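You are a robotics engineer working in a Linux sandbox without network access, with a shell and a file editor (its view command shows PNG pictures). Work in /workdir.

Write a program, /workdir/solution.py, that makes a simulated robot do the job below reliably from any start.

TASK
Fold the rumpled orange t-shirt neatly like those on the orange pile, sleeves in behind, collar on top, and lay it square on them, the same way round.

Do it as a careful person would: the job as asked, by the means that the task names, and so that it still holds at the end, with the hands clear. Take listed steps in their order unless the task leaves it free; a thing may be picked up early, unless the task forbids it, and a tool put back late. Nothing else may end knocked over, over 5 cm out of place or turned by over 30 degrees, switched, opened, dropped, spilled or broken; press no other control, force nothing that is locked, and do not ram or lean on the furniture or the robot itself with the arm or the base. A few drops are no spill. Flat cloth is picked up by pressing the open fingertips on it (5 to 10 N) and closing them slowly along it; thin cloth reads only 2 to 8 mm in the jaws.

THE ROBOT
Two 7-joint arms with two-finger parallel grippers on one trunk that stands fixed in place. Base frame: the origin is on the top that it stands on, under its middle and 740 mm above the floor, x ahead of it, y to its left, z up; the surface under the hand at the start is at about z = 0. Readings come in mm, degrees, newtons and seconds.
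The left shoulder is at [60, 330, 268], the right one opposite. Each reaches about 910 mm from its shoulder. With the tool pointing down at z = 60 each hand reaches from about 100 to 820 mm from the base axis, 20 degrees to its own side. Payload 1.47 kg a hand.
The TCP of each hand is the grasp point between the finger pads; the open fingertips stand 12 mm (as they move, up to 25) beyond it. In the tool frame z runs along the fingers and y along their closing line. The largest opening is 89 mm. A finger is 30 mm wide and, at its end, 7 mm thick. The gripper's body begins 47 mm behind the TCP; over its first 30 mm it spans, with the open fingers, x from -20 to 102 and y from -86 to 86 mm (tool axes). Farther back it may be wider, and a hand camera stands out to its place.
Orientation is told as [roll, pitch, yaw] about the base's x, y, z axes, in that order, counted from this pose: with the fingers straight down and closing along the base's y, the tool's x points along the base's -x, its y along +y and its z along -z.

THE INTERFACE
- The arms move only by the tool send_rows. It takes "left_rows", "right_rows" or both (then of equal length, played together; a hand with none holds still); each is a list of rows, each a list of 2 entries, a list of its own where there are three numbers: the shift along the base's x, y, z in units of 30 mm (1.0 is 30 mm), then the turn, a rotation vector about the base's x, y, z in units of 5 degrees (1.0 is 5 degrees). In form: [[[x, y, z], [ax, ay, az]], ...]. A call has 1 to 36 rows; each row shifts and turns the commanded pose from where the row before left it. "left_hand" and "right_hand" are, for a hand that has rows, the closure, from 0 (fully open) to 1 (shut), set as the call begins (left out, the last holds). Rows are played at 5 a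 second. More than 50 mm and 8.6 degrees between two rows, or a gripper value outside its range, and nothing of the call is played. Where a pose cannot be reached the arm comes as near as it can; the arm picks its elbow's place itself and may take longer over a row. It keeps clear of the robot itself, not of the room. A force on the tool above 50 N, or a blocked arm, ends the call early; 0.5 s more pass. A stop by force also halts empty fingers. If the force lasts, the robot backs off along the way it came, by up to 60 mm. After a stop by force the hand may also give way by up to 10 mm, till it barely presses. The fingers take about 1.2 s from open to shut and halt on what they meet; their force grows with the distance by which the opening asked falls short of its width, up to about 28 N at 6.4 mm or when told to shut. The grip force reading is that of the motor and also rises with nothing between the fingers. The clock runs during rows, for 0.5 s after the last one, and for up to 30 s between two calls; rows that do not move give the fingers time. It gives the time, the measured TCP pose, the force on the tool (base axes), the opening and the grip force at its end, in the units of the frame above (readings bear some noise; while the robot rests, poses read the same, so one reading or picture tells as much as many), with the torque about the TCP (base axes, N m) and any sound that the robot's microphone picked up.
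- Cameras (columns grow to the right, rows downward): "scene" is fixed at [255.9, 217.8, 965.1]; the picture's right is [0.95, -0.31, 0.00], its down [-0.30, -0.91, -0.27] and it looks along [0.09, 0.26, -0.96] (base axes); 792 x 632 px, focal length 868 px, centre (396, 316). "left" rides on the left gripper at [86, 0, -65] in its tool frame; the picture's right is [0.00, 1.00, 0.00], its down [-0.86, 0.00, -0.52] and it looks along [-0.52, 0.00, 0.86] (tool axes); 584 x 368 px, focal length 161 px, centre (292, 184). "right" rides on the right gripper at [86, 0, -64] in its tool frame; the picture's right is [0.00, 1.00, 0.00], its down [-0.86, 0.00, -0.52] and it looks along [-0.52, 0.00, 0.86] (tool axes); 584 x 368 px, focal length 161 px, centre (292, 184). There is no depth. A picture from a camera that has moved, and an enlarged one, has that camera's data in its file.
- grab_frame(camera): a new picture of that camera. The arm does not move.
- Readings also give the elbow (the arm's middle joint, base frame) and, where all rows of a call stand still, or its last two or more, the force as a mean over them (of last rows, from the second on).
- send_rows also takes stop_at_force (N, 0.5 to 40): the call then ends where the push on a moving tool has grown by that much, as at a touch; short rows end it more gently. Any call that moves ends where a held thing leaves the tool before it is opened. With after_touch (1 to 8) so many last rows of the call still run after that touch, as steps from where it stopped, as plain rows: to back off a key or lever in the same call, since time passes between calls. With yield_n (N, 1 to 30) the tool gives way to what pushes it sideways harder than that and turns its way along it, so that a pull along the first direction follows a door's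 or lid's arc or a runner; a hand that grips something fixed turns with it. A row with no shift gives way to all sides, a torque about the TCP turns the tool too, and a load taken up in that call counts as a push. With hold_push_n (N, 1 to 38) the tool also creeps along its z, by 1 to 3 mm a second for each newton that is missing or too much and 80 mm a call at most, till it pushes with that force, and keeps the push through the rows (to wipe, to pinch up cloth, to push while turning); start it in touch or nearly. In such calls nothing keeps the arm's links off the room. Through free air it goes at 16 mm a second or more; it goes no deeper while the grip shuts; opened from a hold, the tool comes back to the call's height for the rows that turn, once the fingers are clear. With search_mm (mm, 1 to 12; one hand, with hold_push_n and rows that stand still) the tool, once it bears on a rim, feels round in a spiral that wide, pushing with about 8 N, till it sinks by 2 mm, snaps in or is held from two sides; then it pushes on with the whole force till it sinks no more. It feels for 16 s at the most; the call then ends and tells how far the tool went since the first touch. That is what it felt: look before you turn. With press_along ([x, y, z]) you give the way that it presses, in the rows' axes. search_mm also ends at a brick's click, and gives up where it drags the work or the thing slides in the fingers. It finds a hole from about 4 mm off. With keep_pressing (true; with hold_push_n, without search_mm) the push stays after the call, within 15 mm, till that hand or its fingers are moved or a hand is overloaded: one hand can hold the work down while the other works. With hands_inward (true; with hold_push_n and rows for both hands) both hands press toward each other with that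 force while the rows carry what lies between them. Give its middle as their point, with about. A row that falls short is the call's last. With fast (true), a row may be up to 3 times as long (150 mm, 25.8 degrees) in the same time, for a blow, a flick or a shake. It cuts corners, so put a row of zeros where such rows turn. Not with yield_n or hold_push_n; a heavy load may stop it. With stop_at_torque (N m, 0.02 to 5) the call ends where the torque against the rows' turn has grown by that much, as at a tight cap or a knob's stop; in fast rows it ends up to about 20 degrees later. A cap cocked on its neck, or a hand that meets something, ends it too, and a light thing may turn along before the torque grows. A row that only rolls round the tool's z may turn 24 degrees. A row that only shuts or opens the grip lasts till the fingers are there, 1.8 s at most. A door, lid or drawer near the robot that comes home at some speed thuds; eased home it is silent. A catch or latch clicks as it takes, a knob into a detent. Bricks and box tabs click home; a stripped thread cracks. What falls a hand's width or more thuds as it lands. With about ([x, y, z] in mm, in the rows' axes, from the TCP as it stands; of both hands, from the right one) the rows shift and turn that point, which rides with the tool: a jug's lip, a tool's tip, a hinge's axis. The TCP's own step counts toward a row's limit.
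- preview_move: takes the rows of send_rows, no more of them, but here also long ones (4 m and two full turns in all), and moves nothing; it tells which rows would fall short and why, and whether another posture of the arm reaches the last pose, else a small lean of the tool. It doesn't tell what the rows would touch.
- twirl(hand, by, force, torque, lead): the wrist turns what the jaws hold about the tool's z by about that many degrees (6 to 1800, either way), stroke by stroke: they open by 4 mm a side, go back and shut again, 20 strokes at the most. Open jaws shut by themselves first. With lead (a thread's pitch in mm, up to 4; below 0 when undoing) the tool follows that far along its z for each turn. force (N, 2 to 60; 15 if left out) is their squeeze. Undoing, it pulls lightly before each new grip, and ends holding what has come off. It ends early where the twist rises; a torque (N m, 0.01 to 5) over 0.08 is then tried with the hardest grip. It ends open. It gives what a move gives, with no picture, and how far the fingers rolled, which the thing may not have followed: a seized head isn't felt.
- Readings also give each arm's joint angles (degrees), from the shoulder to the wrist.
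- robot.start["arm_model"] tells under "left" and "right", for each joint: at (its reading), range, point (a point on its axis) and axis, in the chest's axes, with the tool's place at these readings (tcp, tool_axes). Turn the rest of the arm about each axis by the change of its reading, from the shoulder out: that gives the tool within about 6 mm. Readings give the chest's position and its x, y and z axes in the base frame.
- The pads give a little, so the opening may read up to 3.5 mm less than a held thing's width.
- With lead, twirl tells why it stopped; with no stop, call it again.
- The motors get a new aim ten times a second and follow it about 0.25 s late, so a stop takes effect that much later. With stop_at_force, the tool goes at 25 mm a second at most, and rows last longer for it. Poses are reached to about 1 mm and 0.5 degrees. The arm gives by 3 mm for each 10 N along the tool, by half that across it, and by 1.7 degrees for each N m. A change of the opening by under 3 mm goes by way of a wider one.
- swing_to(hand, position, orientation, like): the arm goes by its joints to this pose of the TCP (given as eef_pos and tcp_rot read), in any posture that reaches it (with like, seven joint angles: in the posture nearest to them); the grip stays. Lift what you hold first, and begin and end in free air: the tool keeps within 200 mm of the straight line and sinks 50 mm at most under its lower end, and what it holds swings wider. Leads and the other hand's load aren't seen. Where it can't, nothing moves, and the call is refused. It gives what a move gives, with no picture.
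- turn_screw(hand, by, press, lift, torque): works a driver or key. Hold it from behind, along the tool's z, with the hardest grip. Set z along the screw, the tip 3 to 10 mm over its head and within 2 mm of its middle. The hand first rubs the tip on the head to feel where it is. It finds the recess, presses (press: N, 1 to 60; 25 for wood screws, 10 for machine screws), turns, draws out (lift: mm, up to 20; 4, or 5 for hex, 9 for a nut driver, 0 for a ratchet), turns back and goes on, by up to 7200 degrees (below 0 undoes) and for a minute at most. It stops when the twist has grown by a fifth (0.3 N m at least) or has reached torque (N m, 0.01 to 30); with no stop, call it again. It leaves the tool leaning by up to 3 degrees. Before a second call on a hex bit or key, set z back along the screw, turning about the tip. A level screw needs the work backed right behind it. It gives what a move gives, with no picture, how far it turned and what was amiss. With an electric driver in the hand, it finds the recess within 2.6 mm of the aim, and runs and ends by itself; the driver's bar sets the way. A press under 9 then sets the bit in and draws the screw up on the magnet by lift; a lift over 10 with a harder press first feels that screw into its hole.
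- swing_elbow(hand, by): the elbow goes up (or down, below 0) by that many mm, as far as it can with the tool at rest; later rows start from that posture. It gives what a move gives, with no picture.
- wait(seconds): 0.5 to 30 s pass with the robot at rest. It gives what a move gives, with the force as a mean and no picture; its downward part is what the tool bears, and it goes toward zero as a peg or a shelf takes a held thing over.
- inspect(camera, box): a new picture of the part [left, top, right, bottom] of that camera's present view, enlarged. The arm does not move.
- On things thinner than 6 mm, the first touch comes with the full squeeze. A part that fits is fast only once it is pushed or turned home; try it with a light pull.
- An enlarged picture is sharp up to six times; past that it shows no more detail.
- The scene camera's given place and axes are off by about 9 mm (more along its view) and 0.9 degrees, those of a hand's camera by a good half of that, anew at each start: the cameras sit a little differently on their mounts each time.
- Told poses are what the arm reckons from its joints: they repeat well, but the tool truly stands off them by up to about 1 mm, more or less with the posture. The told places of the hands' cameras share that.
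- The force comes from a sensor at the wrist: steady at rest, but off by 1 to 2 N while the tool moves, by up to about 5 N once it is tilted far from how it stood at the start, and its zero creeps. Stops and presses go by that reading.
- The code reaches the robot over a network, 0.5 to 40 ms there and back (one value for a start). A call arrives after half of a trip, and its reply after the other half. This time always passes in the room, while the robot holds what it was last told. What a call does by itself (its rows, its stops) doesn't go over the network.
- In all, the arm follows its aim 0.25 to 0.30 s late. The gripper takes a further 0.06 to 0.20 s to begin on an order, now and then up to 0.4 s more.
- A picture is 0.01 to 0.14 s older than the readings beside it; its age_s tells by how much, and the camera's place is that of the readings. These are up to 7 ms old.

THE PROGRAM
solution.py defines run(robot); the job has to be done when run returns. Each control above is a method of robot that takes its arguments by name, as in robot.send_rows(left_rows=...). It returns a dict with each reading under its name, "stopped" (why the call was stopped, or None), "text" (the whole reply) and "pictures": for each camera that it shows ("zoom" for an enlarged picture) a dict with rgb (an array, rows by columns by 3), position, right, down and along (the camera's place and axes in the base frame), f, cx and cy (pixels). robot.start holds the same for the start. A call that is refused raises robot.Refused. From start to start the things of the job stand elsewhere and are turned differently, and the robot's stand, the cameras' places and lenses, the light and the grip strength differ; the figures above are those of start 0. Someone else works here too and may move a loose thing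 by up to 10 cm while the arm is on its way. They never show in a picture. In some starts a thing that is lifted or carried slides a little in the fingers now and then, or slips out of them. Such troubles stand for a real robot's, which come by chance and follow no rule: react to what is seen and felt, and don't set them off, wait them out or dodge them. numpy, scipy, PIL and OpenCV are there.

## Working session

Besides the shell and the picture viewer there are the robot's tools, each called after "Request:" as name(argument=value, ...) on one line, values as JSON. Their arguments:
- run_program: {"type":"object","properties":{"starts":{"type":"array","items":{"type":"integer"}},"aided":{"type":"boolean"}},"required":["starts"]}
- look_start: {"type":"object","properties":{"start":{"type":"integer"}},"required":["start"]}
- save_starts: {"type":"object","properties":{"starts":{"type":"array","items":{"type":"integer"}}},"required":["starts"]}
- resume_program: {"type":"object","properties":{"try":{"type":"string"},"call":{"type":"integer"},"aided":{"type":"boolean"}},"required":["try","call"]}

Start 0 reads:
clock: 0.0
left_eef_pos: [372.9, 549.5, 354.8]
left_tcp_rot: [0.0, 0.1, 0.0]
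left_contact_force: [0.0, 0.0, 0.0]
left_torque: [0.0, 0.0, 0.0]
left_gripper_width: 88.7
left_finger_force: 0.0
left_joint angles: [-42.4, -18.5, 6.0, 114.8, 1.9, 83.7, 143.2]
left_elbow: [32.0, 297.2, 562.3]
right_eef_pos: [462.5, 5.2, 345.8]
right_tcp_rot: [-0.1, 0.0, 0.0]
right_contact_force: [0.0, 0.0, 0.0]
right_torque: [0.0, 0.0, 0.0]
right_gripper_width: 88.7
right_finger_force: 0.1
right_joint angles: [29.8, 9.6, 11.3, 86.1, -1.9, 84.5, -138.8]
right_elbow: [140.9, -271.9, 548.0]
chest position: [-0.2, 0.2, 268.0]
chest axes: [[1.0, -0.0002, 0.0], [0.0002, 1.0, 0.0], [0.0, 0.0, 1.0]]
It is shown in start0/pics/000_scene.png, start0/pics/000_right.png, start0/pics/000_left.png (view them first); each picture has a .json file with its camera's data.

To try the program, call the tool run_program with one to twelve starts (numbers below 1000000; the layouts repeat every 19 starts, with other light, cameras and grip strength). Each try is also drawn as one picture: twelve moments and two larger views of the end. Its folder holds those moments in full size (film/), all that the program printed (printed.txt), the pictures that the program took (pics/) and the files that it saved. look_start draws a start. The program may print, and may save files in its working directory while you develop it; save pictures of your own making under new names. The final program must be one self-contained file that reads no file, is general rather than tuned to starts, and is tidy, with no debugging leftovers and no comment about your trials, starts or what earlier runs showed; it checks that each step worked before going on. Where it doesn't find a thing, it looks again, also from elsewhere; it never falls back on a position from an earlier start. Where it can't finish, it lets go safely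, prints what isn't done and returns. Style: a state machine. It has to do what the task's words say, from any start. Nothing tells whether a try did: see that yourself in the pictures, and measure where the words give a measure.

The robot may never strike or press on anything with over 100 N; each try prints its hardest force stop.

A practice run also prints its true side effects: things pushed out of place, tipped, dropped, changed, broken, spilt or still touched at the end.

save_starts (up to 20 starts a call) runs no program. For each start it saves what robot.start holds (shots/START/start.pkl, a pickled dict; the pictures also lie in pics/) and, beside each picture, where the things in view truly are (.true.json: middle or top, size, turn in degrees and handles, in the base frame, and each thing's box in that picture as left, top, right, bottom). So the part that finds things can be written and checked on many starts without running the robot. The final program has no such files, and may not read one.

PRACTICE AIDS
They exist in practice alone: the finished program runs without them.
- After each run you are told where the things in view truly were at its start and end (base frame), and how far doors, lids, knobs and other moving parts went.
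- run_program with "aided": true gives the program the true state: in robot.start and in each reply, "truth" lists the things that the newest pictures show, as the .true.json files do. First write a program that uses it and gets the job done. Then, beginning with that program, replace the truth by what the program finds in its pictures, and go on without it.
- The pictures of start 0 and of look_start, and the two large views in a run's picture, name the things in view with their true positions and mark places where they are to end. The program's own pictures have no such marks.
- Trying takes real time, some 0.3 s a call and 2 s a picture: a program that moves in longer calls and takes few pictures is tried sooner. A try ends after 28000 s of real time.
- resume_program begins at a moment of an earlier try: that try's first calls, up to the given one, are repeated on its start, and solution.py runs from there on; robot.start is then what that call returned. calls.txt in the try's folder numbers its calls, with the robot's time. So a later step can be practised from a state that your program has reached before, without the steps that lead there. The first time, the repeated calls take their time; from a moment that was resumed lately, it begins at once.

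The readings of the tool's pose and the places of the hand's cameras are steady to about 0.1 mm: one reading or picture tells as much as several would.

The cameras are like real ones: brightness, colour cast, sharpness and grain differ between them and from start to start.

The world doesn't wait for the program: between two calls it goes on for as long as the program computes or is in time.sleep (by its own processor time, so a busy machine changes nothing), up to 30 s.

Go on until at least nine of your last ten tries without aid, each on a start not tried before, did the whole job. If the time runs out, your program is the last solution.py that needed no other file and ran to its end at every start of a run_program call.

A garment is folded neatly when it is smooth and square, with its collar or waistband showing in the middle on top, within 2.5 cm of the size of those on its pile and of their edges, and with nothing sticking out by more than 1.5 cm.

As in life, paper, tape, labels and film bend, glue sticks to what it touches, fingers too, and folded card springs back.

```bash
cd /workdir; ls -laR . | head -50; cat start0/pics/*.json; nproc; free -g; python3 -c "import numpy, scipy, cv2, PIL; print(numpy.__version__, scipy.__version__, cv2.__version__, PIL.__version__)"; python3 --version
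```

```text
.:
total 16
drwxr-xr-x  4 agent agent 4096 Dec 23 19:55 .
drwxr-xr-x 22 root  root  4096 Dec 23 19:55 ..
drwxr-xr-x  2 agent agent 4096 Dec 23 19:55 pics
drwxr-xr-x  3 agent agent 4096 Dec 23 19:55 start0

./pics:
total 8
drwxr-xr-x 2 agent agent 4096 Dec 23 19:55 .
drwxr-xr-x 4 agent agent 4096 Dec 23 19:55 ..

./start0:
total 12
drwxr-xr-x 3 agent agent 4096 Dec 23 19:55 .
drwxr-xr-x 4 agent agent 4096 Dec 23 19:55 ..
drwxr-xr-x 2 agent agent 4096 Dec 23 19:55 pics

./start0/pics:
total 1228
drwxr-xr-x 2 agent agent   4096 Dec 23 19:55 .
drwxr-xr-x 3 agent agent   4096 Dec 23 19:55 ..
-rw-r--r-- 1 agent agent    190 Jan  1  1970 000_left.json
-rw-r--r-- 1 agent agent 267507 Jan  1  1970 000_left.png
-rw-r--r-- 1 agent agent    191 Jan  1  1970 000_right.json
-rw-r--r-- 1 agent agent 338692 Jan  1  1970 000_right.png
-rw-r--r-- 1 agent agent    195 Jan  1  1970 000_scene.json
-rw-r--r-- 1 agent agent 623429 Jan  1  1970 000_scene.png
{"position": [287.4, 550.6, 420.4], "right": [-0.0, 1.0, 0.0007], "down": [0.8565, -0.0003, 0.5163], "along": [0.5163, 0.0006, -0.8565], "f": 161.4, "cx": 292.0, "cy": 184.0, "age_s": 0.046}{"position": [376.6, 5.9, 409.7], "right": [0.0009, 1.0, -0.0003], "down": [0.8559, -0.0006, 0.5171], "along": [0.5171, -0.0007, -0.856], "f": 161.4, "cx": 292.0, "cy": 184.0, "age_s": 0.054}{"position": [255.9, 217.8, 965.1], "right": [0.9494, -0.3141, 0.0], "down": [-0.3023, -0.9135, -0.2724], "along": [0.0856, 0.2586, -0.9622], "f": 868.2, "cx": 396.0, "cy": 316.0, "age_s": 0.051}2
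               total        used        free      shared  buff/cache   available
Mem:               3           0           3           0           0           3
Swap:              0           0           0
2.3.5 1.16.1 4.12.0 12.3.0
Python 3.13.15
```

View /workdir/start0/pics/000_scene.png

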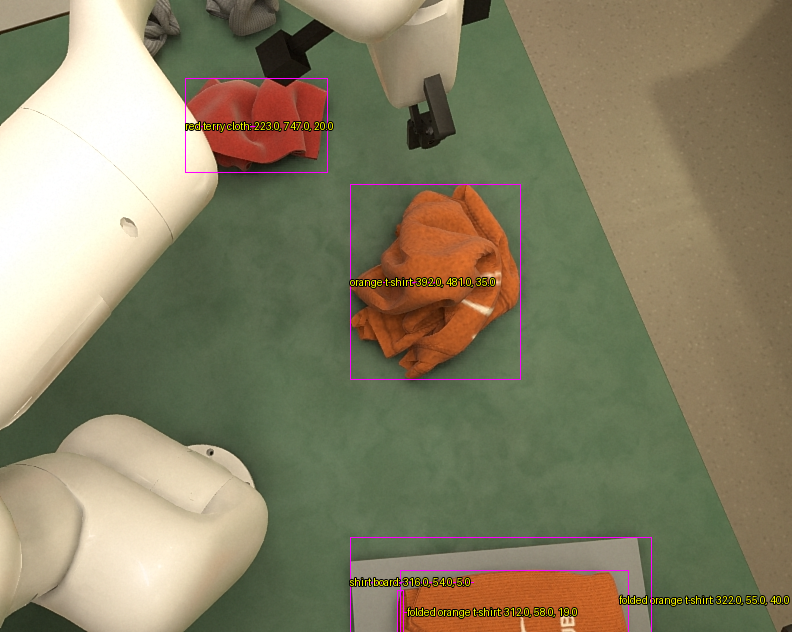

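View /workdir/start0/pics/000_right.png

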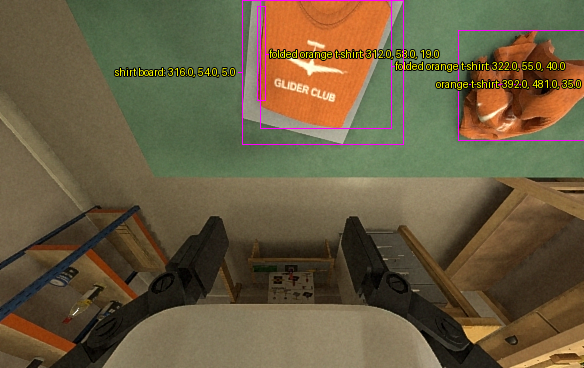

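View /workdir/start0/pics/000_left.png

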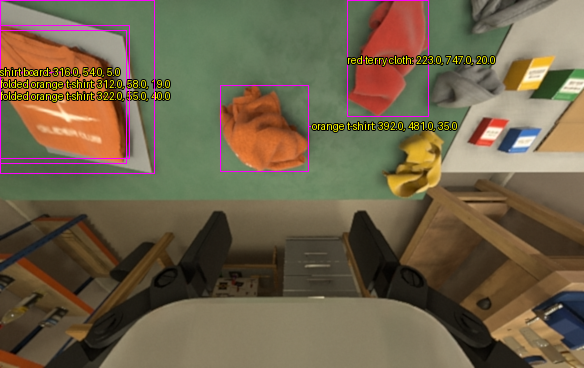

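Request:
save_starts(starts=[0,1,2,3,4,5,6,7,8,9,10,11,12,13,14,15,16,17,18])

```text
shots/0: start.pkl, pics/000_scene.true.json, pics/000_right.true.json, pics/000_left.true.json
shots/1: start.pkl, pics/000_scene.true.json, pics/000_right.true.json, pics/000_left.true.json
shots/2: start.pkl, pics/000_scene.true.json, pics/000_right.true.json, pics/000_left.true.json
shots/3: start.pkl, pics/000_scene.true.json, pics/000_right.true.json, pics/000_left.true.json
shots/4: start.pkl, pics/000_scene.true.json, pics/000_right.true.json, pics/000_left.true.json
shots/5: start.pkl, pics/000_scene.true.json, pics/000_right.true.json, pics/000_left.true.json
shots/6: start.pkl, pics/000_scene.true.json, pics/000_right.true.json, pics/000_left.true.json
shots/7: start.pkl, pics/000_scene.true.json, pics/000_right.true.json, pics/000_left.true.json
shots/8: start.pkl, pics/000_scene.true.json, pics/000_right.true.json, pics/000_left.true.json
shots/9: start.pkl, pics/000_scene.true.json, pics/000_right.true.json, pics/000_left.true.json
shots/10: start.pkl, pics/000_scene.true.json, pics/000_right.true.json, pics/000_left.true.json
shots/11: start.pkl, pics/000_scene.true.json, pics/000_right.true.json, pics/000_left.true.json
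shots/12: start.pkl, pics/000_scene.true.json, pics/000_right.true.json, pics/000_left.true.json
shots/13: start.pkl, pics/000_scene.true.json, pics/000_right.true.json, pics/000_left.true.json
shots/14: start.pkl, pics/000_scene.true.json, pics/000_right.true.json, pics/000_left.true.json
shots/15: start.pkl, pics/000_scene.true.json, pics/000_right.true.json, pics/000_left.true.json
shots/16: start.pkl, pics/000_scene.true.json, pics/000_right.true.json, pics/000_left.true.json
shots/17: start.pkl, pics/000_scene.true.json, pics/000_right.true.json, pics/000_left.true.json
shots/18: start.pkl, pics/000_scene.true.json, pics/000_right.true.json, pics/000_left.true.json
```

```bash
cd /workdir; ls shots/0 shots/0/pics; cat shots/0/pics/*.true.json; python3 -c "
import pickle,pprint
s=pickle.load(open('shots/0/start.pkl','rb'))
for k,v in s.items():
    if k=='pictures':
        for c,p in v.items(): print(c,{a:(b if a!='rgb' else b.shape) for a,b in p.items()})
    else: print(k); pprint.pprint(v,width=200)
"
python3 -c "
import pickle,numpy as np,cv2
for name,rng in (('a',range(0,9)),('b',range(9,19))):
    ims=[]
    for i in rng:
        s=pickle.load(open(f'shots/{i}/start.pkl','rb'))
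        im=cv2.resize(s['pictures']['scene']['rgb'],(528,421))
        im=cv2.cvtColor(im,cv2.COLOR_RGB2BGR); cv2.putText(im,str(i),(5,25),0,1,(255,0,0),2)
        ims.append(im)
    while len(ims)%3: ims.append(ims[0]*0)
    cv2.imwrite(f'pics/scenes_{name}.jpg',np.vstack([np.hstack(ims[j:j+3]) for j in range(0,len(ims),3)]))
"
```

```text
shots/0:
pics
start.pkl

shots/0/pics:
000_left.json
000_left.png
000_left.true.json
000_right.json
000_right.png
000_right.true.json
000_scene.json
000_scene.png
000_scene.true.json
{"time_s": 0.0, "things": [{"name": "orange t-shirt", "centre": [392.0, 481.0, 35.0], "corners": [[477.0, 443.0, 10.0], [460.0, 589.0, 4.0], [292.0, 509.0, 6.0], [326.0, 384.0, 10.0]], "top_z": 128.0, "own_corners": [[397.0, 562.0, 2.0], [415.0, 486.0, 1.0], [294.0, 464.0, 1.0], [465.0, 542.0, 3.0]], "lies_open": 0.17, "neck": [339.0, 390.0, 2.0], "box": [220, 85, 308, 171]}, {"name": "folded orange t-shirt", "centre": [322.0, 55.0, 40.0], "size": [215.0, 244.0, 21.0], "yaw": 77.0, "tilt": 0, "foot_top_z": [30.0, 50.0], "box": [0, 30, 126, 163]}, {"name": "folded orange t-shirt", "centre": [312.0, 58.0, 19.0], "size": [215.0, 244.0, 21.0], "yaw": 74.0, "tilt": 0, "foot_top_z": [7.0, 31.0], "box": [0, 25, 129, 158]}, {"name": "shirt board", "centre": [316.0, 54.0, 5.0], "size": [260.0, 310.0, 9.0], "yaw": 76.0, "tilt": 0, "foot_top_z": [0.0, 9.0], "box": [0, 0, 154, 173]}, {"name": "red terry cloth", "centre": [223.0, 747.0, 20.0], "corners": [[343.0, 760.0, 8.0], [165.0, 799.0, 3.0], [119.0, 722.0, 3.0], [306.0, 680.0, 3.0]], "top_z": 60.0, "own_corners": [[233.0, 721.0, 3.0], [119.0, 722.0, 3.0], [110.0, 750.0, 3.0], [306.0, 680.0, 3.0]], "lies_open": 0.26, "box": [347, 0, 428, 116]}]}{"time_s": 0.0, "things": [{"name": "orange t-shirt", "centre": [392.0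, 481.0, 35.0], "corners": [[477.0, 443.0, 10.0], [460.0, 589.0, 4.0], [292.0, 509.0, 6.0], [326.0, 384.0, 10.0]], "top_z": 128.0, "own_corners": [[397.0, 562.0, 2.0], [415.0, 486.0, 1.0], [294.0, 464.0, 1.0], [465.0, 542.0, 3.0]], "lies_open": 0.17, "neck": [339.0, 390.0, 2.0], "box": [458, 30, 584, 140]}, {"name": "folded orange t-shirt", "centre": [322.0, 55.0, 40.0], "size": [215.0, 244.0, 21.0], "yaw": 77.0, "tilt": 0, "foot_top_z": [30.0, 50.0], "box": [260, 0, 391, 128]}, {"name": "folded orange t-shirt", "centre": [312.0, 58.0, 19.0], "size": [215.0, 244.0, 21.0], "yaw": 74.0, "tilt": 0, "foot_top_z": [7.0, 31.0], "box": [257, 6, 265, 100]}, {"name": "shirt board", "centre": [316.0, 54.0, 5.0], "size": [260.0, 310.0, 9.0], "yaw": 76.0, "tilt": 0, "foot_top_z": [0.0, 9.0], "box": [242, 0, 403, 144]}, {"name": "red terry cloth", "centre": [223.0, 747.0, 20.0], "corners": [[343.0, 760.0, 8.0], [165.0, 799.0, 3.0], [119.0, 722.0, 3.0], [306.0, 680.0, 3.0]], "top_z": 60.0, "own_corners": [[233.0, 721.0, 3.0], [119.0, 722.0, 3.0], [110.0, 750.0, 3.0], [306.0, 680.0, 3.0]], "lies_open": 0.26}]}{"time_s": 0.0, "things": [{"name": "orange t-shirt", "centre": [392.0, 481.0, 35.0], "corners": [[477.0, 443.0, 10.0], [460.0, 589.0, 4.0], [292.0, 509.0, 6.0], [326.0, 384.0, 10.0]], "top_z": 128.0, "own_corners": [[397.0, 562.0, 2.0], [415.0, 486.0, 1.0], [294.0, 464.0, 1.0], [465.0, 542.0, 3.0]], "lies_open": 0.17, "neck": [339.0, 390.0, 2.0], "box": [350, 184, 520, 379]}, {"name": "folded orange t-shirt", "centre": [322.0, 55.0, 40.0], "size": [215.0, 244.0, 21.0], "yaw": 77.0, "tilt": 0, "foot_top_z": [30.0, 50.0], "box": [400, 570, 628, 632]}, {"name": "folded orange t-shirt", "centre": [312.0, 58.0, 19.0], "size": [215.0, 244.0, 21.0], "yaw": 74.0, "tilt": 0, "foot_top_z":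 [7.0, 31.0], "box": [397, 590, 403, 632]}, {"name": "shirt board", "centre": [316.0, 54.0, 5.0], "size": [260.0, 310.0, 9.0], "yaw": 76.0, "tilt": 0, "foot_top_z": [0.0, 9.0], "box": [350, 537, 651, 632]}, {"name": "red terry cloth", "centre": [223.0, 747.0, 20.0], "corners": [[343.0, 760.0, 8.0], [165.0, 799.0, 3.0], [119.0, 722.0, 3.0], [306.0, 680.0, 3.0]], "top_z": 60.0, "own_corners": [[233.0, 721.0, 3.0], [119.0, 722.0, 3.0], [110.0, 750.0, 3.0], [306.0, 680.0, 3.0]], "lies_open": 0.26, "box": [185, 78, 327, 172]}]}stopped
None
text
('clock: 0.0\n'
 'left_eef_pos: [372.9, 549.5, 354.8]\n'
 'left_tcp_rot: [0.0, 0.1, 0.0]\n'
 'left_contact_force: [0.0, 0.0, 0.0]\n'
 'left_torque: [0.0, 0.0, 0.0]\n'
 'left_gripper_width: 88.7\n'
 'left_finger_force: 0.0\n'
 'left_joint angles: [-42.4, -18.5, 6.0, 114.8, 1.9, 83.7, 143.2]\n'
 'left_elbow: [32.0, 297.2, 562.3]\n'
 'right_eef_pos: [462.5, 5.2, 345.8]\n'
 'right_tcp_rot: [-0.1, 0.0, 0.0]\n'
 'right_contact_force: [0.0, 0.0, 0.0]\n'
 'right_torque: [0.0, 0.0, 0.0]\n'
 'right_gripper_width: 88.7\n'
 'right_finger_force: 0.1\n'
 'right_joint angles: [29.8, 9.6, 11.3, 86.1, -1.9, 84.5, -138.8]\n'
 'right_elbow: [140.9, -271.9, 548.0]\n'
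 'chest position: [-0.2, 0.2, 268.0]\n'
 'chest axes: [[1.0, -0.0002, 0.0], [0.0002, 1.0, 0.0], [0.0, 0.0, 1.0]]')
clock
0.0
left_eef_pos
[372.9, 549.5, 354.8]
left_tcp_rot
[0.0, 0.1, 0.0]
left_contact_force
[0.0, 0.0, 0.0]
left_torque
[0.0, 0.0, 0.0]
left_gripper_width
88.7
left_finger_force
0.0
left_joint angles
[-42.4, -18.5, 6.0, 114.8, 1.9, 83.7, 143.2]
left_elbow
[32.0, 297.2, 562.3]
right_eef_pos
[462.5, 5.2, 345.8]
right_tcp_rot
[-0.1, 0.0, 0.0]
right_contact_force
[0.0, 0.0, 0.0]
right_torque
[0.0, 0.0, 0.0]
right_gripper_width
88.7
right_finger_force
0.1
right_joint angles
[29.8, 9.6, 11.3, 86.1, -1.9, 84.5, -138.8]
right_elbow
[140.9, -271.9, 548.0]
chest position
[-0.2, 0.2, 268.0]
chest axes
[[1.0, -0.0002, 0.0], [0.0002, 1.0, 0.0], [0.0, 0.0, 1.0]]
scene {'position': array([255.9, 217.8, 965.1]), 'right': array([ 0.9494, -0.3141,  0.    ]), 'down': array([-0.3023, -0.9135, -0.2724]), 'along': array([ 0.0856,  0.2586, -0.9622]), 'f': 868.2, 'cx': 396.0, 'cy': 316.0, 'age_s': 0.051, 'rgb': (632, 792, 3)}
right {'position': array([376.6,   5.9, 409.7]), 'right': array([ 9.e-04,  1.e+00, -3.e-04]), 'down': array([ 8.559e-01, -6.000e-04,  5.171e-01]), 'along': array([ 5.171e-01, -7.000e-04, -8.560e-01]), 'f': 161.4, 'cx': 292.0, 'cy': 184.0, 'age_s': 0.054, 'rgb': (368, 584, 3)}
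left {'position': array([287.4, 550.6, 420.4]), 'right': array([-0.e+00,  1.e+00,  7.e-04]), 'down': array([ 8.565e-01, -3.000e-04,  5.163e-01]), 'along': array([ 5.163e-01,  6.000e-04, -8.565e-01]), 'f': 161.4, 'cx': 292.0, 'cy': 184.0, 'age_s': 0.046, 'rgb': (368, 584, 3)}
arm_model
{'left': {'at': [-42.36, -18.53, 6.01, 114.78, 1.88, 83.69, 143.17],
          'axis': [[0.0, 0.0, -1.0], [-0.6738, 0.7389, 0.0], [0.2348, 0.2141, -0.9482], [-0.5967, 0.8018, 0.0333], [-0.7951, -0.5963, 0.1105], [-0.6, 0.8, 0.0007], [0.0009, -0.0003, 1.0]],
          'point': [[60.0, 330.0, 0.0], [60.0, 330.0, 0.0], [-8.8, 267.3, 277.9], [31.5, 296.6, 294.4], [312.2, 503.9, 333.6], [312.2, 503.9, 333.6], [372.9, 549.5, 236.5]],
          'range': [[-175.0, 175.0], [-116.0, 118.0], [-175.0, 175.0], [-3.0, 181.0], [-175.0, 175.0], [-95.0, 178.0], [-175.0, 175.0]],
          'slides': [False, False, False, False, False, False, False],
          'tcp': [372.8, 549.5, 86.7],
          'tool_axes': [[-1.0, -0.0007, 0.0009], [-0.0007, 1.0, 0.0003], [-0.0009, 0.0003, -1.0]]},
 'right': {'at': [29.83, 9.55, 11.28, 86.14, -1.92, 84.51, -138.84],
           'axis': [[0.0, 0.0, 1.0], [-0.4974, 0.8675, 0.0], [0.144, 0.0825, 0.9861], [-0.6551, 0.7548, 0.0325], [0.7497, 0.6548, -0.096], [-0.6579, 0.7531, -0.0009], [0.0003, -0.0009, -1.0]],
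           'point': [[60.0, -330.0, 0.0], [60.0, -330.0, 0.0], [102.2, -305.8, 289.0], [141.1, -271.7, 280.4], [405.1, -44.4, 324.6], [405.1, -44.4, 324.6], [462.4, 5.5, 227.6]],
           'range': [[-175.0, 175.0], [-116.0, 118.0], [-175.0, 175.0], [-3.0, 181.0], [-175.0, 175.0], [-95.0, 178.0], [-175.0, 175.0]],
           'slides': [False, False, False, False, False, False, False],
           'tcp': [462.5, 5.4, 77.8],
           'tool_axes': [[-1.0, 0.0004, -0.0003], [0.0004, 1.0, -0.0009], [0.0003, -0.0009, -1.0]]}}
```

View /workdir/pics/scenes_a.jpg

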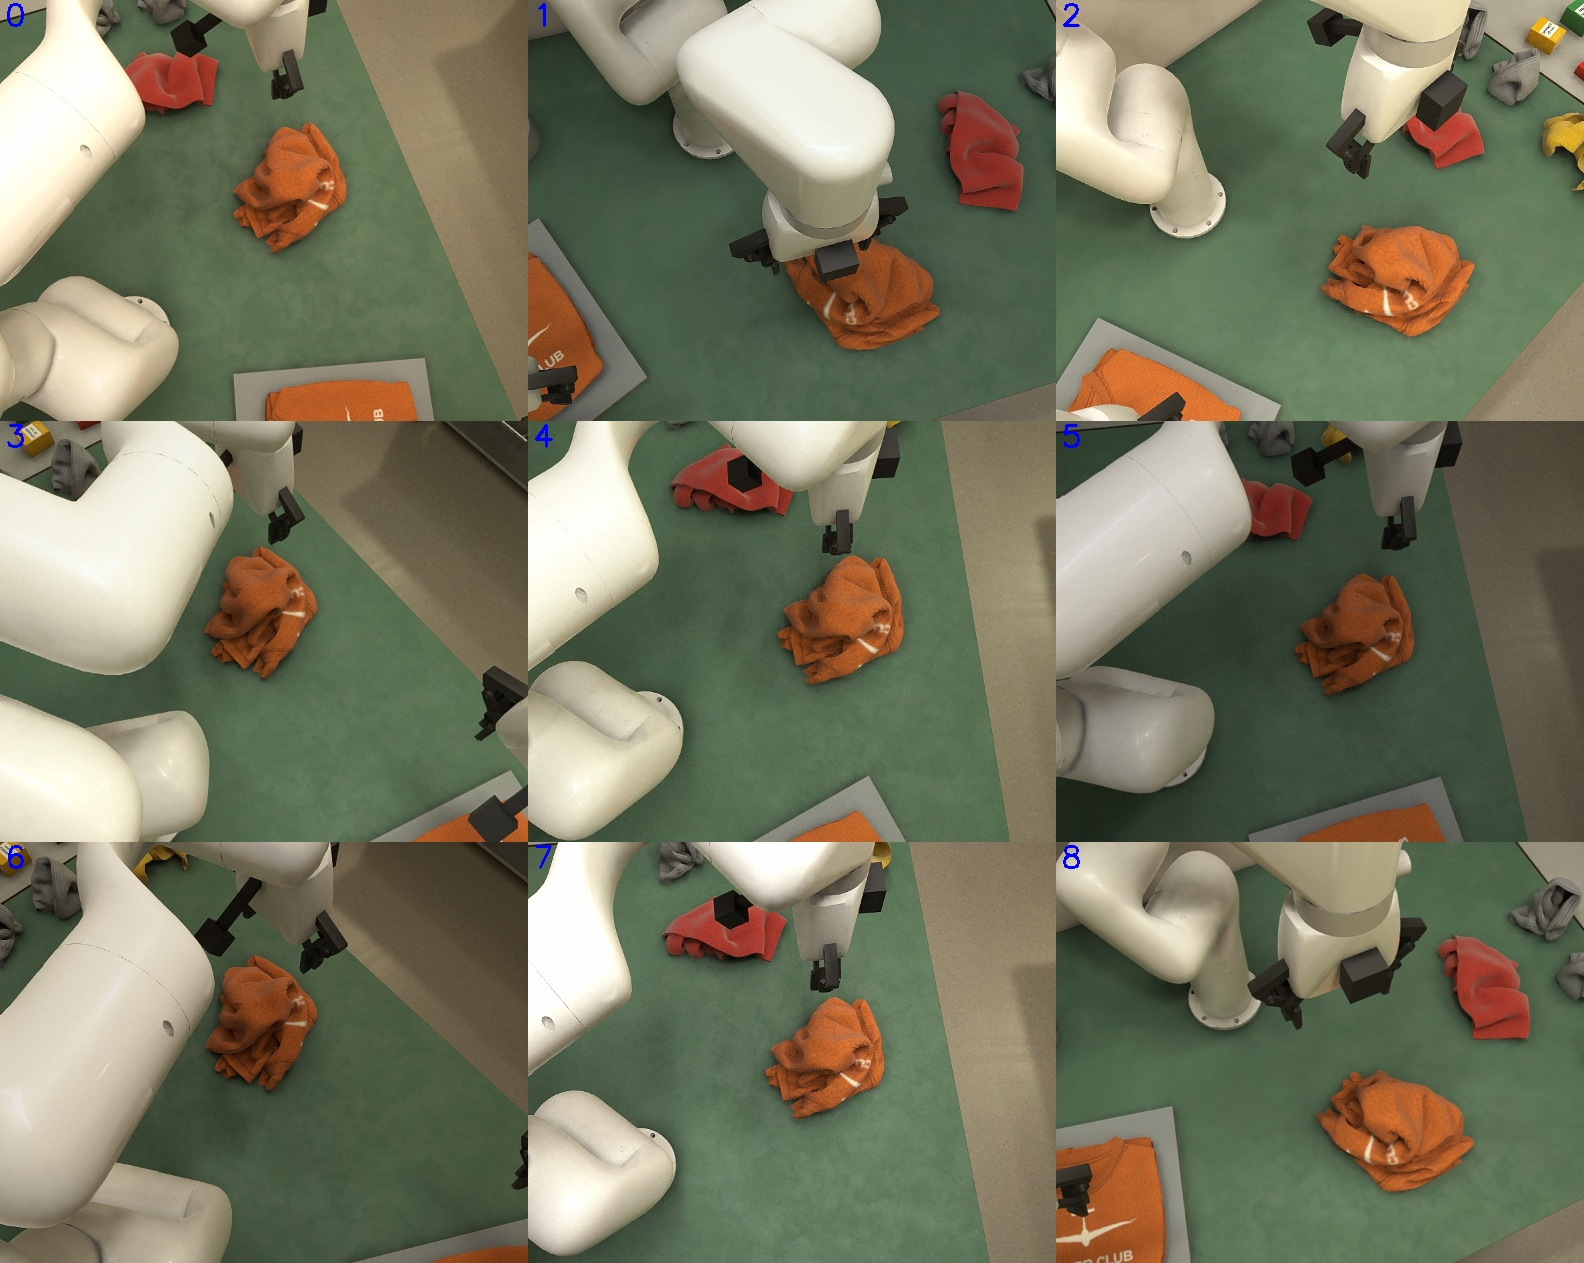

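View /workdir/pics/scenes_b.jpg

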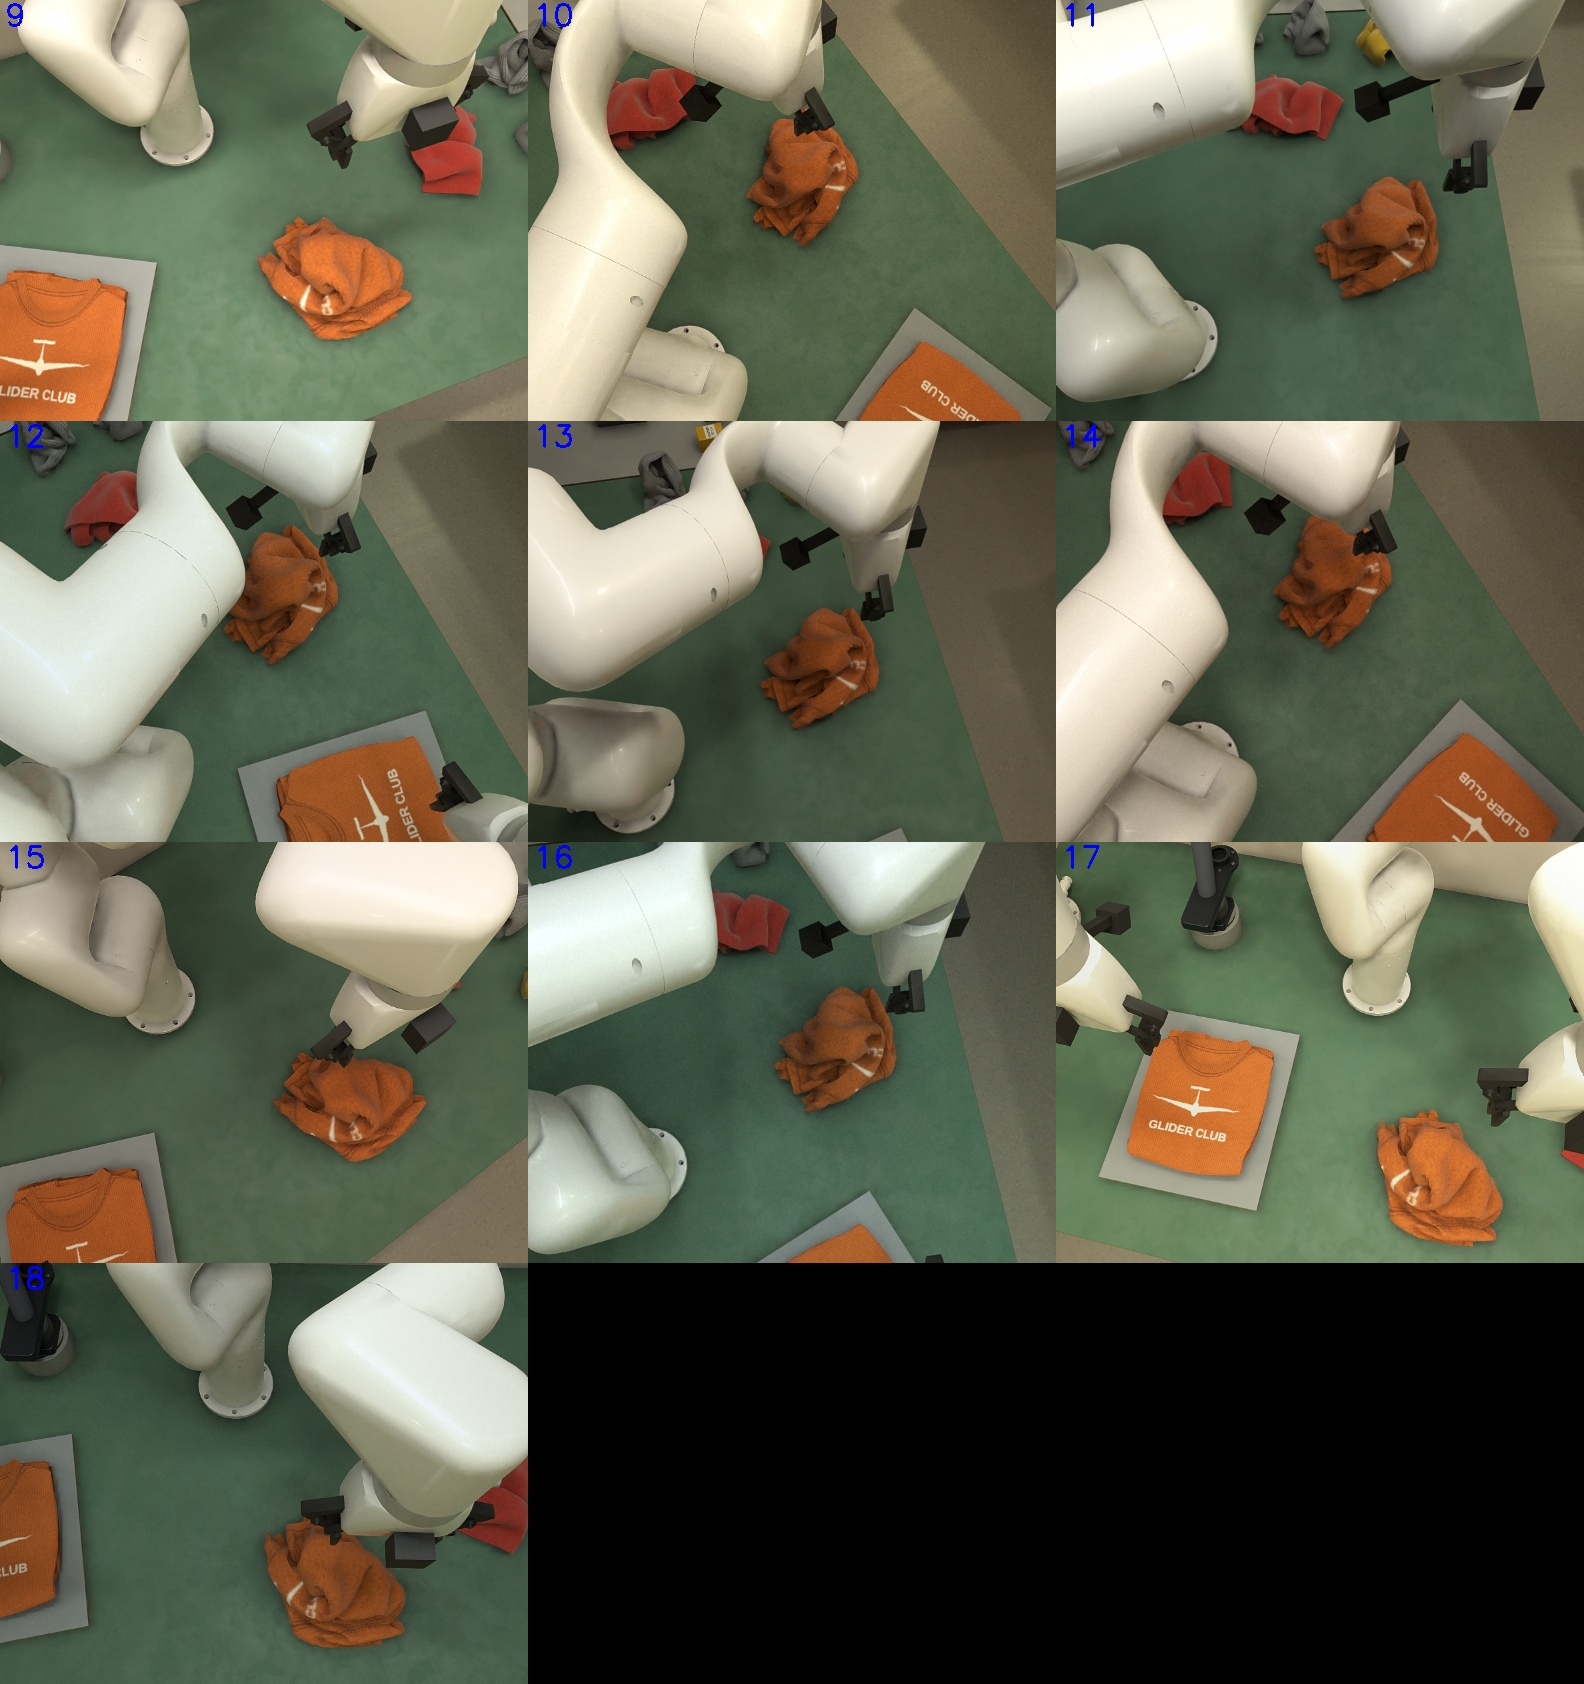

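```bash
cd /workdir; python3 -c "
import json,pickle,numpy as np
for i in range(19):
    th={}
    for c in ('scene','left','right'):
        for t in json.load(open(f'shots/{i}/pics/000_{c}.true.json'))['things']:
            th[(t['name'],t['centre'][2] if 'folded' in t['name'] else 0)]=t
    s=pickle.load(open(f'shots/{i}/start.pkl','rb'))
    p=s['pictures']['scene']
    print(i,'cam',p['position'],p['along'],p['f'],'L',s['left_eef_pos'],s['left_tcp_rot'],'R',s['right_eef_pos'],s['right_tcp_rot'], s['pictures']['left']['f'], s['chest position'],s['chest axes'][0])
    for k,t in th.items():
        if t['name']=='orange t-shirt':
            c=np.array(t['centre']); oc=np.array(t['own_corners']); n=np.array(t['neck'])
            d=n-c
            print('    shirt',c,'neck',n,'ang %.0f r %.0f'%(np.degrees(np.arctan2(d[1],d[0])),np.hypot(*d[:2])),np.round(np.hypot(*(oc-c)[:,:2].T)),t['top_z'],t['lies_open'])
        elif 'size' in t: print('    ',t['name'],t['centre'],t['size'],t['yaw'])
        else: print('    ',t['name'],t['centre'])
"
```

```text
0 cam [255.9 217.8 965.1] [ 0.0856  0.2586 -0.9622] 868.2 L [372.9, 549.5, 354.8] [0.0, 0.1, 0.0] R [462.5, 5.2, 345.8] [-0.1, 0.0, 0.0] 161.4 [-0.2, 0.2, 268.0] [1.0, -0.0002, 0.0]
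    shirt [392. 481.  35.] neck [339. 390.   2.] ang -120 r 105 [81. 24. 99. 95.] 128.0 0.17
     folded orange t-shirt [322.0, 55.0, 40.0] [215.0, 244.0, 21.0] 77.0
     folded orange t-shirt [312.0, 58.0, 19.0] [215.0, 244.0, 21.0] 74.0
     shirt board [316.0, 54.0, 5.0] [260.0, 310.0, 9.0] 76.0
     red terry cloth [223.0, 747.0, 20.0]
1 cam [548.3 327.3 888.5] [-0.3354  0.0937 -0.9374] 868.2 L [389.1, 405.9, 289.2] [0.1, 0.0, -0.1] R [455.2, 76.5, 278.3] [0.1, 0.1, 0.0] 161.4 [0.2, -0.1, 268.2] [1.0, -0.0002, 0.0]
    shirt [392. 481.  35.] neck [339. 390.   2.] ang -120 r 105 [81. 24. 99. 95.] 128.0 0.17
     folded orange t-shirt [346.0, -26.0, 40.0] [215.0, 244.0, 21.0] 114.0
     folded orange t-shirt [338.0, -35.0, 19.0] [215.0, 244.0, 21.0] 111.0
     shirt board [342.0, -30.0, 5.0] [260.0, 310.0, 9.0] 113.0
2 cam [522.3 192.2 895.3] [-0.2999  0.2823 -0.9112] 868.2 L [335.2, 466.1, 375.5] [-0.1, 0.1, 0.0] R [385.9, 65.4, 288.2] [0.0, 0.0, 0.0] 161.4 [-0.1, -0.1, 268.0] [1.0, 0.0, 0.0]
    shirt [392. 481.  35.] neck [339. 390.   2.] ang -120 r 105 [81. 24. 99. 95.] 128.0 0.17
     folded orange t-shirt [315.0, 50.0, 40.0] [215.0, 244.0, 21.0] 113.0
     folded orange t-shirt [307.0, 40.0, 19.0] [215.0, 244.0, 21.0] 110.0
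     shirt board [311.0, 45.0, 5.0] [260.0, 310.0, 9.0] 112.0
3 cam [121.5 130.4 877.1] [ 0.246   0.3308 -0.9111] 868.2 L [397.9, 502.1, 268.0] [-0.1, 0.1, 0.0] R [386.0, 69.0, 355.8] [0.1, -0.1, 0.0] 161.4 [-0.0, 0.1, 268.0] [1.0, -0.0002, 0.0]
    shirt [392. 481.  35.] neck [339. 390.   2.] ang -120 r 105 [81. 24. 99. 95.] 128.0 0.17
     folded orange t-shirt [358.0, -48.0, 40.0] [215.0, 244.0, 21.0] 79.0
     folded orange t-shirt [349.0, -44.0, 19.0] [215.0, 244.0, 21.0] 76.0
     shirt board [352.0, -49.0, 5.0] [260.0, 310.0, 9.0] 78.0
     red terry cloth [223.0, 747.0, 20.0]
4 cam [297.9 233.2 925.5] [ 0.0227  0.2537 -0.967 ] 868.2 L [355.9, 532.9, 318.5] [0.0, 0.0, 0.1] R [389.2, 44.0, 321.7] [0.0, 0.0, 0.0] 161.4 [-0.0, -0.1, 268.0] [1.0, -0.0002, 0.0]
    shirt [392. 481.  35.] neck [339. 390.   2.] ang -120 r 105 [81. 24. 99. 95.] 128.0 0.17
     folded orange t-shirt [317.0, 61.0, 40.0] [215.0, 244.0, 21.0] 115.0
     folded orange t-shirt [310.0, 52.0, 19.0] [215.0, 244.0, 21.0] 113.0
     shirt board [314.0, 56.0, 5.0] [260.0, 310.0, 9.0] 114.0
     red terry cloth [223.0, 747.0, 20.0]
5 cam [283.5 144.1 943.4] [ 0.0405  0.367  -0.9293] 868.2 L [405.7, 507.0, 367.9] [0.0, -0.1, 0.0] R [461.5, 18.5, 358.3] [0.0, 0.0, 0.0] 161.4 [0.1, 0.1, 268.1] [1.0, -0.0002, 0.0]
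    shirt [392. 481.  35.] neck [339. 390.   2.] ang -120 r 105 [81. 24. 99. 95.] 128.0 0.17
     folded orange t-shirt [358.0, 83.0, 40.0] [215.0, 244.0, 21.0] 101.0
     folded orange t-shirt [347.0, 71.0, 19.0] [215.0, 244.0, 21.0] 98.0
     shirt board [353.0, 80.0, 5.0] [260.0, 310.0, 9.0] 99.0
6 cam [122.8 167.1 914.8] [ 0.2378  0.2723 -0.9324] 868.2 L [388.7, 440.9, 326.8] [0.0, 0.0, 0.0] R [390.2, 29.8, 303.1] [0.0, 0.0, 0.0] 161.4 [0.0, 0.2, 268.0] [1.0, 0.0, 0.0]
    shirt [392. 481.  35.] neck [339. 390.   2.] ang -120 r 105 [81. 24. 99. 95.] 128.0 0.17
     folded orange t-shirt [310.0, -67.0, 40.0] [215.0, 244.0, 21.0] 63.0
     folded orange t-shirt [300.0, -72.0, 19.0] [215.0, 244.0, 21.0] 60.0
     shirt board [304.0, -67.0, 5.0] [260.0, 310.0, 9.0] 62.0
7 cam [292.6 189.6 956.8] [ 0.028   0.3017 -0.953 ] 868.2 L [359.6, 503.0, 376.3] [-0.1, -0.1, -0.2] R [462.6, 4.7, 362.3] [0.1, -0.1, 0.0] 161.4 [0.1, 0.0, 268.1] [1.0, 0.0, 0.0]
    shirt [392. 481.  35.] neck [339. 390.   2.] ang -120 r 105 [81. 24. 99. 95.] 128.0 0.17
     folded orange t-shirt [316.0, -52.0, 40.0] [215.0, 244.0, 21.0] 113.0
     folded orange t-shirt [308.0, -62.0, 19.0] [215.0, 244.0, 21.0] 111.0
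     shirt board [312.0, -57.0, 5.0] [260.0, 310.0, 9.0] 112.0
8 cam [581.8 270.2 886.5] [-0.3676  0.1679 -0.9147] 868.2 L [321.9, 408.9, 373.0] [0.0, -0.1, 0.0] R [388.8, 47.2, 294.1] [0.0, 0.0, -0.1] 161.4 [0.1, -0.0, 268.1] [1.0, -0.0002, 0.0]
    shirt [392. 481.  35.] neck [339. 390.   2.] ang -120 r 105 [81. 24. 99. 95.] 128.0 0.17
     folded orange t-shirt [343.0, 25.0, 40.0] [215.0, 244.0, 21.0] 79.0
     folded orange t-shirt [333.0, 29.0, 19.0] [215.0, 244.0, 21.0] 76.0
     shirt board [337.0, 24.0, 5.0] [260.0, 310.0, 9.0] 78.0
9 cam [550.6 316.6 899.2] [-0.3272  0.1197 -0.9373] 868.2 L [342.3, 521.1, 376.4] [0.1, 0.0, 0.0] R [388.7, 44.1, 356.7] [0.0, 0.0, 0.1] 161.4 [-0.2, 0.2, 268.0] [1.0, 0.0, 0.0]
    shirt [392. 481.  35.] neck [339. 390.   2.] ang -120 r 105 [81. 24. 99. 95.] 128.0 0.17
     folded orange t-shirt [360.0, 47.0, 40.0] [215.0, 244.0, 21.0] 65.0
     folded orange t-shirt [350.0, 42.0, 19.0] [215.0, 244.0, 21.0] 62.0
     shirt board [354.0, 47.0, 5.0] [260.0, 310.0, 9.0] 64.0
     red terry cloth [223.0, 747.0, 20.0]
10 cam [220.7 254.3 945.8] [ 0.1335  0.1927 -0.9721] 868.2 L [365.7, 493.2, 369.9] [0.0, 0.0, 0.1] R [462.9, 5.9, 361.6] [0.0, 0.0, -0.1] 161.4 [0.2, 0.1, 267.9] [1.0, 0.0, 0.0]
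    shirt [392. 481.  35.] neck [339. 390.   2.] ang -120 r 105 [81. 24. 99. 95.] 128.0 0.17
     folded orange t-shirt [313.0, 30.0, 40.0] [215.0, 244.0, 21.0] 110.0
     folded orange t-shirt [304.0, 18.0, 19.0] [215.0, 244.0, 21.0] 107.0
     shirt board [308.0, 26.0, 5.0] [260.0, 310.0, 9.0] 108.0
11 cam [295.7 128.2 909.3] [ 0.0217  0.406  -0.9136] 868.2 L [436.2, 450.3, 373.1] [-0.1, -0.1, 0.1] R [385.4, 68.3, 308.5] [0.1, -0.1, 0.1] 161.4 [0.2, 0.0, 267.9] [1.0, 0.0, 0.0]
    shirt [392. 481.  35.] neck [339. 390.   2.] ang -120 r 105 [81. 24. 99. 95.] 128.0 0.17
     folded orange t-shirt [356.0, 28.0, 40.0] [215.0, 244.0, 21.0] 74.0
     folded orange t-shirt [346.0, 29.0, 19.0] [215.0, 244.0, 21.0] 72.0
     shirt board [350.0, 27.0, 5.0] [260.0, 310.0, 9.0] 73.0
12 cam [227.8 225.6 914.6] [ 0.1256  0.2438 -0.9617] 868.2 L [422.5, 481.8, 275.5] [0.0, 0.1, 0.0] R [384.4, 76.0, 310.3] [0.0, 0.0, 0.0] 161.4 [0.0, -0.1, 268.1] [1.0, 0.0, 0.0]
    shirt [392. 481.  35.] neck [339. 390.   2.] ang -120 r 105 [81. 24. 99. 95.] 128.0 0.17
     folded orange t-shirt [341.0, 109.0, 40.0] [215.0, 244.0, 21.0] 82.0
     folded orange t-shirt [331.0, 114.0, 19.0] [215.0, 244.0, 21.0] 79.0
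     shirt board [335.0, 108.0, 5.0] [260.0, 310.0, 9.0] 80.0
     red terry cloth [223.0, 747.0, 20.0]
13 cam [256.1  92.2 916. ] [ 0.0803  0.4442 -0.8923] 868.2 L [429.5, 475.9, 282.0] [0.0, 0.0, 0.1] R [389.9, 34.3, 357.5] [0.0, 0.0, 0.0] 161.4 [0.1, -0.1, 267.9] [1.0, 0.0, 0.0]
    shirt [392. 481.  35.] neck [339. 390.   2.] ang -120 r 105 [81. 24. 99. 95.] 128.0 0.17
     folded orange t-shirt [333.0, 48.0, 40.0] [215.0, 244.0, 21.0] 103.0
     folded orange t-shirt [322.0, 36.0, 19.0] [215.0, 244.0, 21.0] 101.0
     shirt board [328.0, 45.0, 5.0] [260.0, 310.0, 9.0] 102.0
     red terry cloth [223.0, 747.0, 20.0]
14 cam [219.5 235.3 927.1] [ 0.1125  0.1893 -0.9754] 868.2 L [381.8, 465.2, 321.1] [0.0, 0.0, 0.0] R [461.8, 27.3, 315.4] [0.0, 0.0, 0.0] 161.4 [0.0, 0.1, 268.1] [1.0, -0.0002, 0.0]
    shirt [392. 481.  35.] neck [339. 390.   2.] ang -120 r 105 [81. 24. 99. 95.] 128.0 0.17
     folded orange t-shirt [354.0, 48.0, 40.0] [215.0, 244.0, 21.0] 107.0
     folded orange t-shirt [345.0, 35.0, 19.0] [215.0, 244.0, 21.0] 105.0
     shirt board [350.0, 44.0, 5.0] [260.0, 310.0, 9.0] 106.0
     red terry cloth [223.0, 747.0, 20.0]
15 cam [469.  278.  931.4] [-0.2091  0.151  -0.9662] 868.2 L [370.5, 474.9, 360.1] [0.2, 0.0, 0.0] R [391.2, 19.8, 367.3] [0.1, -0.1, 0.0] 161.4 [0.0, 0.1, 268.1] [1.0, -0.0002, 0.0]
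    shirt [392. 481.  35.] neck [339. 390.   2.] ang -120 r 105 [81. 24. 99. 95.] 128.0 0.17
     folded orange t-shirt [349.0, 22.0, 40.0] [215.0, 244.0, 21.0] 69.0
     folded orange t-shirt [339.0, 19.0, 19.0] [215.0, 244.0, 21.0] 66.0
     shirt board [343.0, 21.0, 5.0] [260.0, 310.0, 9.0] 67.0
16 cam [281.2 174.5 916.8] [ 0.0471  0.3404 -0.9391] 868.2 L [427.4, 467.7, 322.8] [0.0, 0.0, 0.0] R [385.4, 70.2, 355.6] [0.1, 0.0, 0.1] 161.4 [-0.1, 0.1, 267.9] [1.0, -0.0002, 0.0]
    shirt [392. 481.  35.] neck [339. 390.   2.] ang -120 r 105 [81. 24. 99. 95.] 128.0 0.17
     folded orange t-shirt [314.0, 72.0, 40.0] [215.0, 244.0, 21.0] 115.0
     folded orange t-shirt [306.0, 63.0, 19.0] [215.0, 244.0, 21.0] 112.0
     shirt board [310.0, 67.0, 5.0] [260.0, 310.0, 9.0] 114.0
17 cam [602.2 357.2 880.8] [-0.3842 -0.089  -0.9189] 811.3 L [393.9, 528.6, 369.6] [0.0, -0.1, 0.2] R [387.5, 58.2, 336.7] [0.0, 0.0, 0.0] 161.4 [-0.1, -0.0, 267.9] [1.0, -0.0002, 0.0]
    shirt [392. 481.  35.] neck [339. 390.   2.] ang -120 r 105 [81. 24. 99. 95.] 128.0 0.17
     folded orange t-shirt [356.0, 93.0, 40.0] [215.0, 244.0, 21.0] 93.0
     folded orange t-shirt [347.0, 87.0, 19.0] [215.0, 244.0, 21.0] 90.0
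     shirt board [351.0, 90.0, 5.0] [260.0, 310.0, 9.0] 91.0
     red terry cloth [223.0, 747.0, 20.0]
18 cam [540.2 381.1 885.2] [-0.3354 -0.0077 -0.942 ] 868.2 L [387.0, 500.0, 311.4] [0.0, 0.0, 0.0] R [388.5, 49.0, 349.0] [0.0, 0.0, 0.0] 161.4 [0.0, -0.0, 267.9] [1.0, -0.0002, 0.0]
    shirt [392. 481.  35.] neck [339. 390.   2.] ang -120 r 105 [81. 24. 99. 95.] 128.0 0.17
     folded orange t-shirt [342.0, -25.0, 40.0] [215.0, 244.0, 21.0] 103.0
     folded orange t-shirt [331.0, -38.0, 19.0] [215.0, 244.0, 21.0] 101.0
     shirt board [337.0, -29.0, 5.0] [260.0, 310.0, 9.0] 102.0
     red terry cloth [223.0, 747.0, 20.0]
```

```bash
cd /workdir; python3 -c "
import pickle,numpy as np,cv2
for cam in ('left','right'):
    ims=[]
    for i in range(19):
        s=pickle.load(open(f'shots/{i}/start.pkl','rb'))
        im=s['pictures'][cam]['rgb'][:220]
        im=cv2.cvtColor(im,cv2.COLOR_RGB2BGR); cv2.putText(im,str(i),(5,25),0,1,(255,0,0),2)
        ims.append(im)
    while len(ims)%3: ims.append(ims[0]*0)
    cv2.imwrite(f'pics/{cam}.jpg',np.vstack([np.hstack(ims[j:j+3]) for j in range(0,len(ims),3)]))
"
```

```text
(no output)
```

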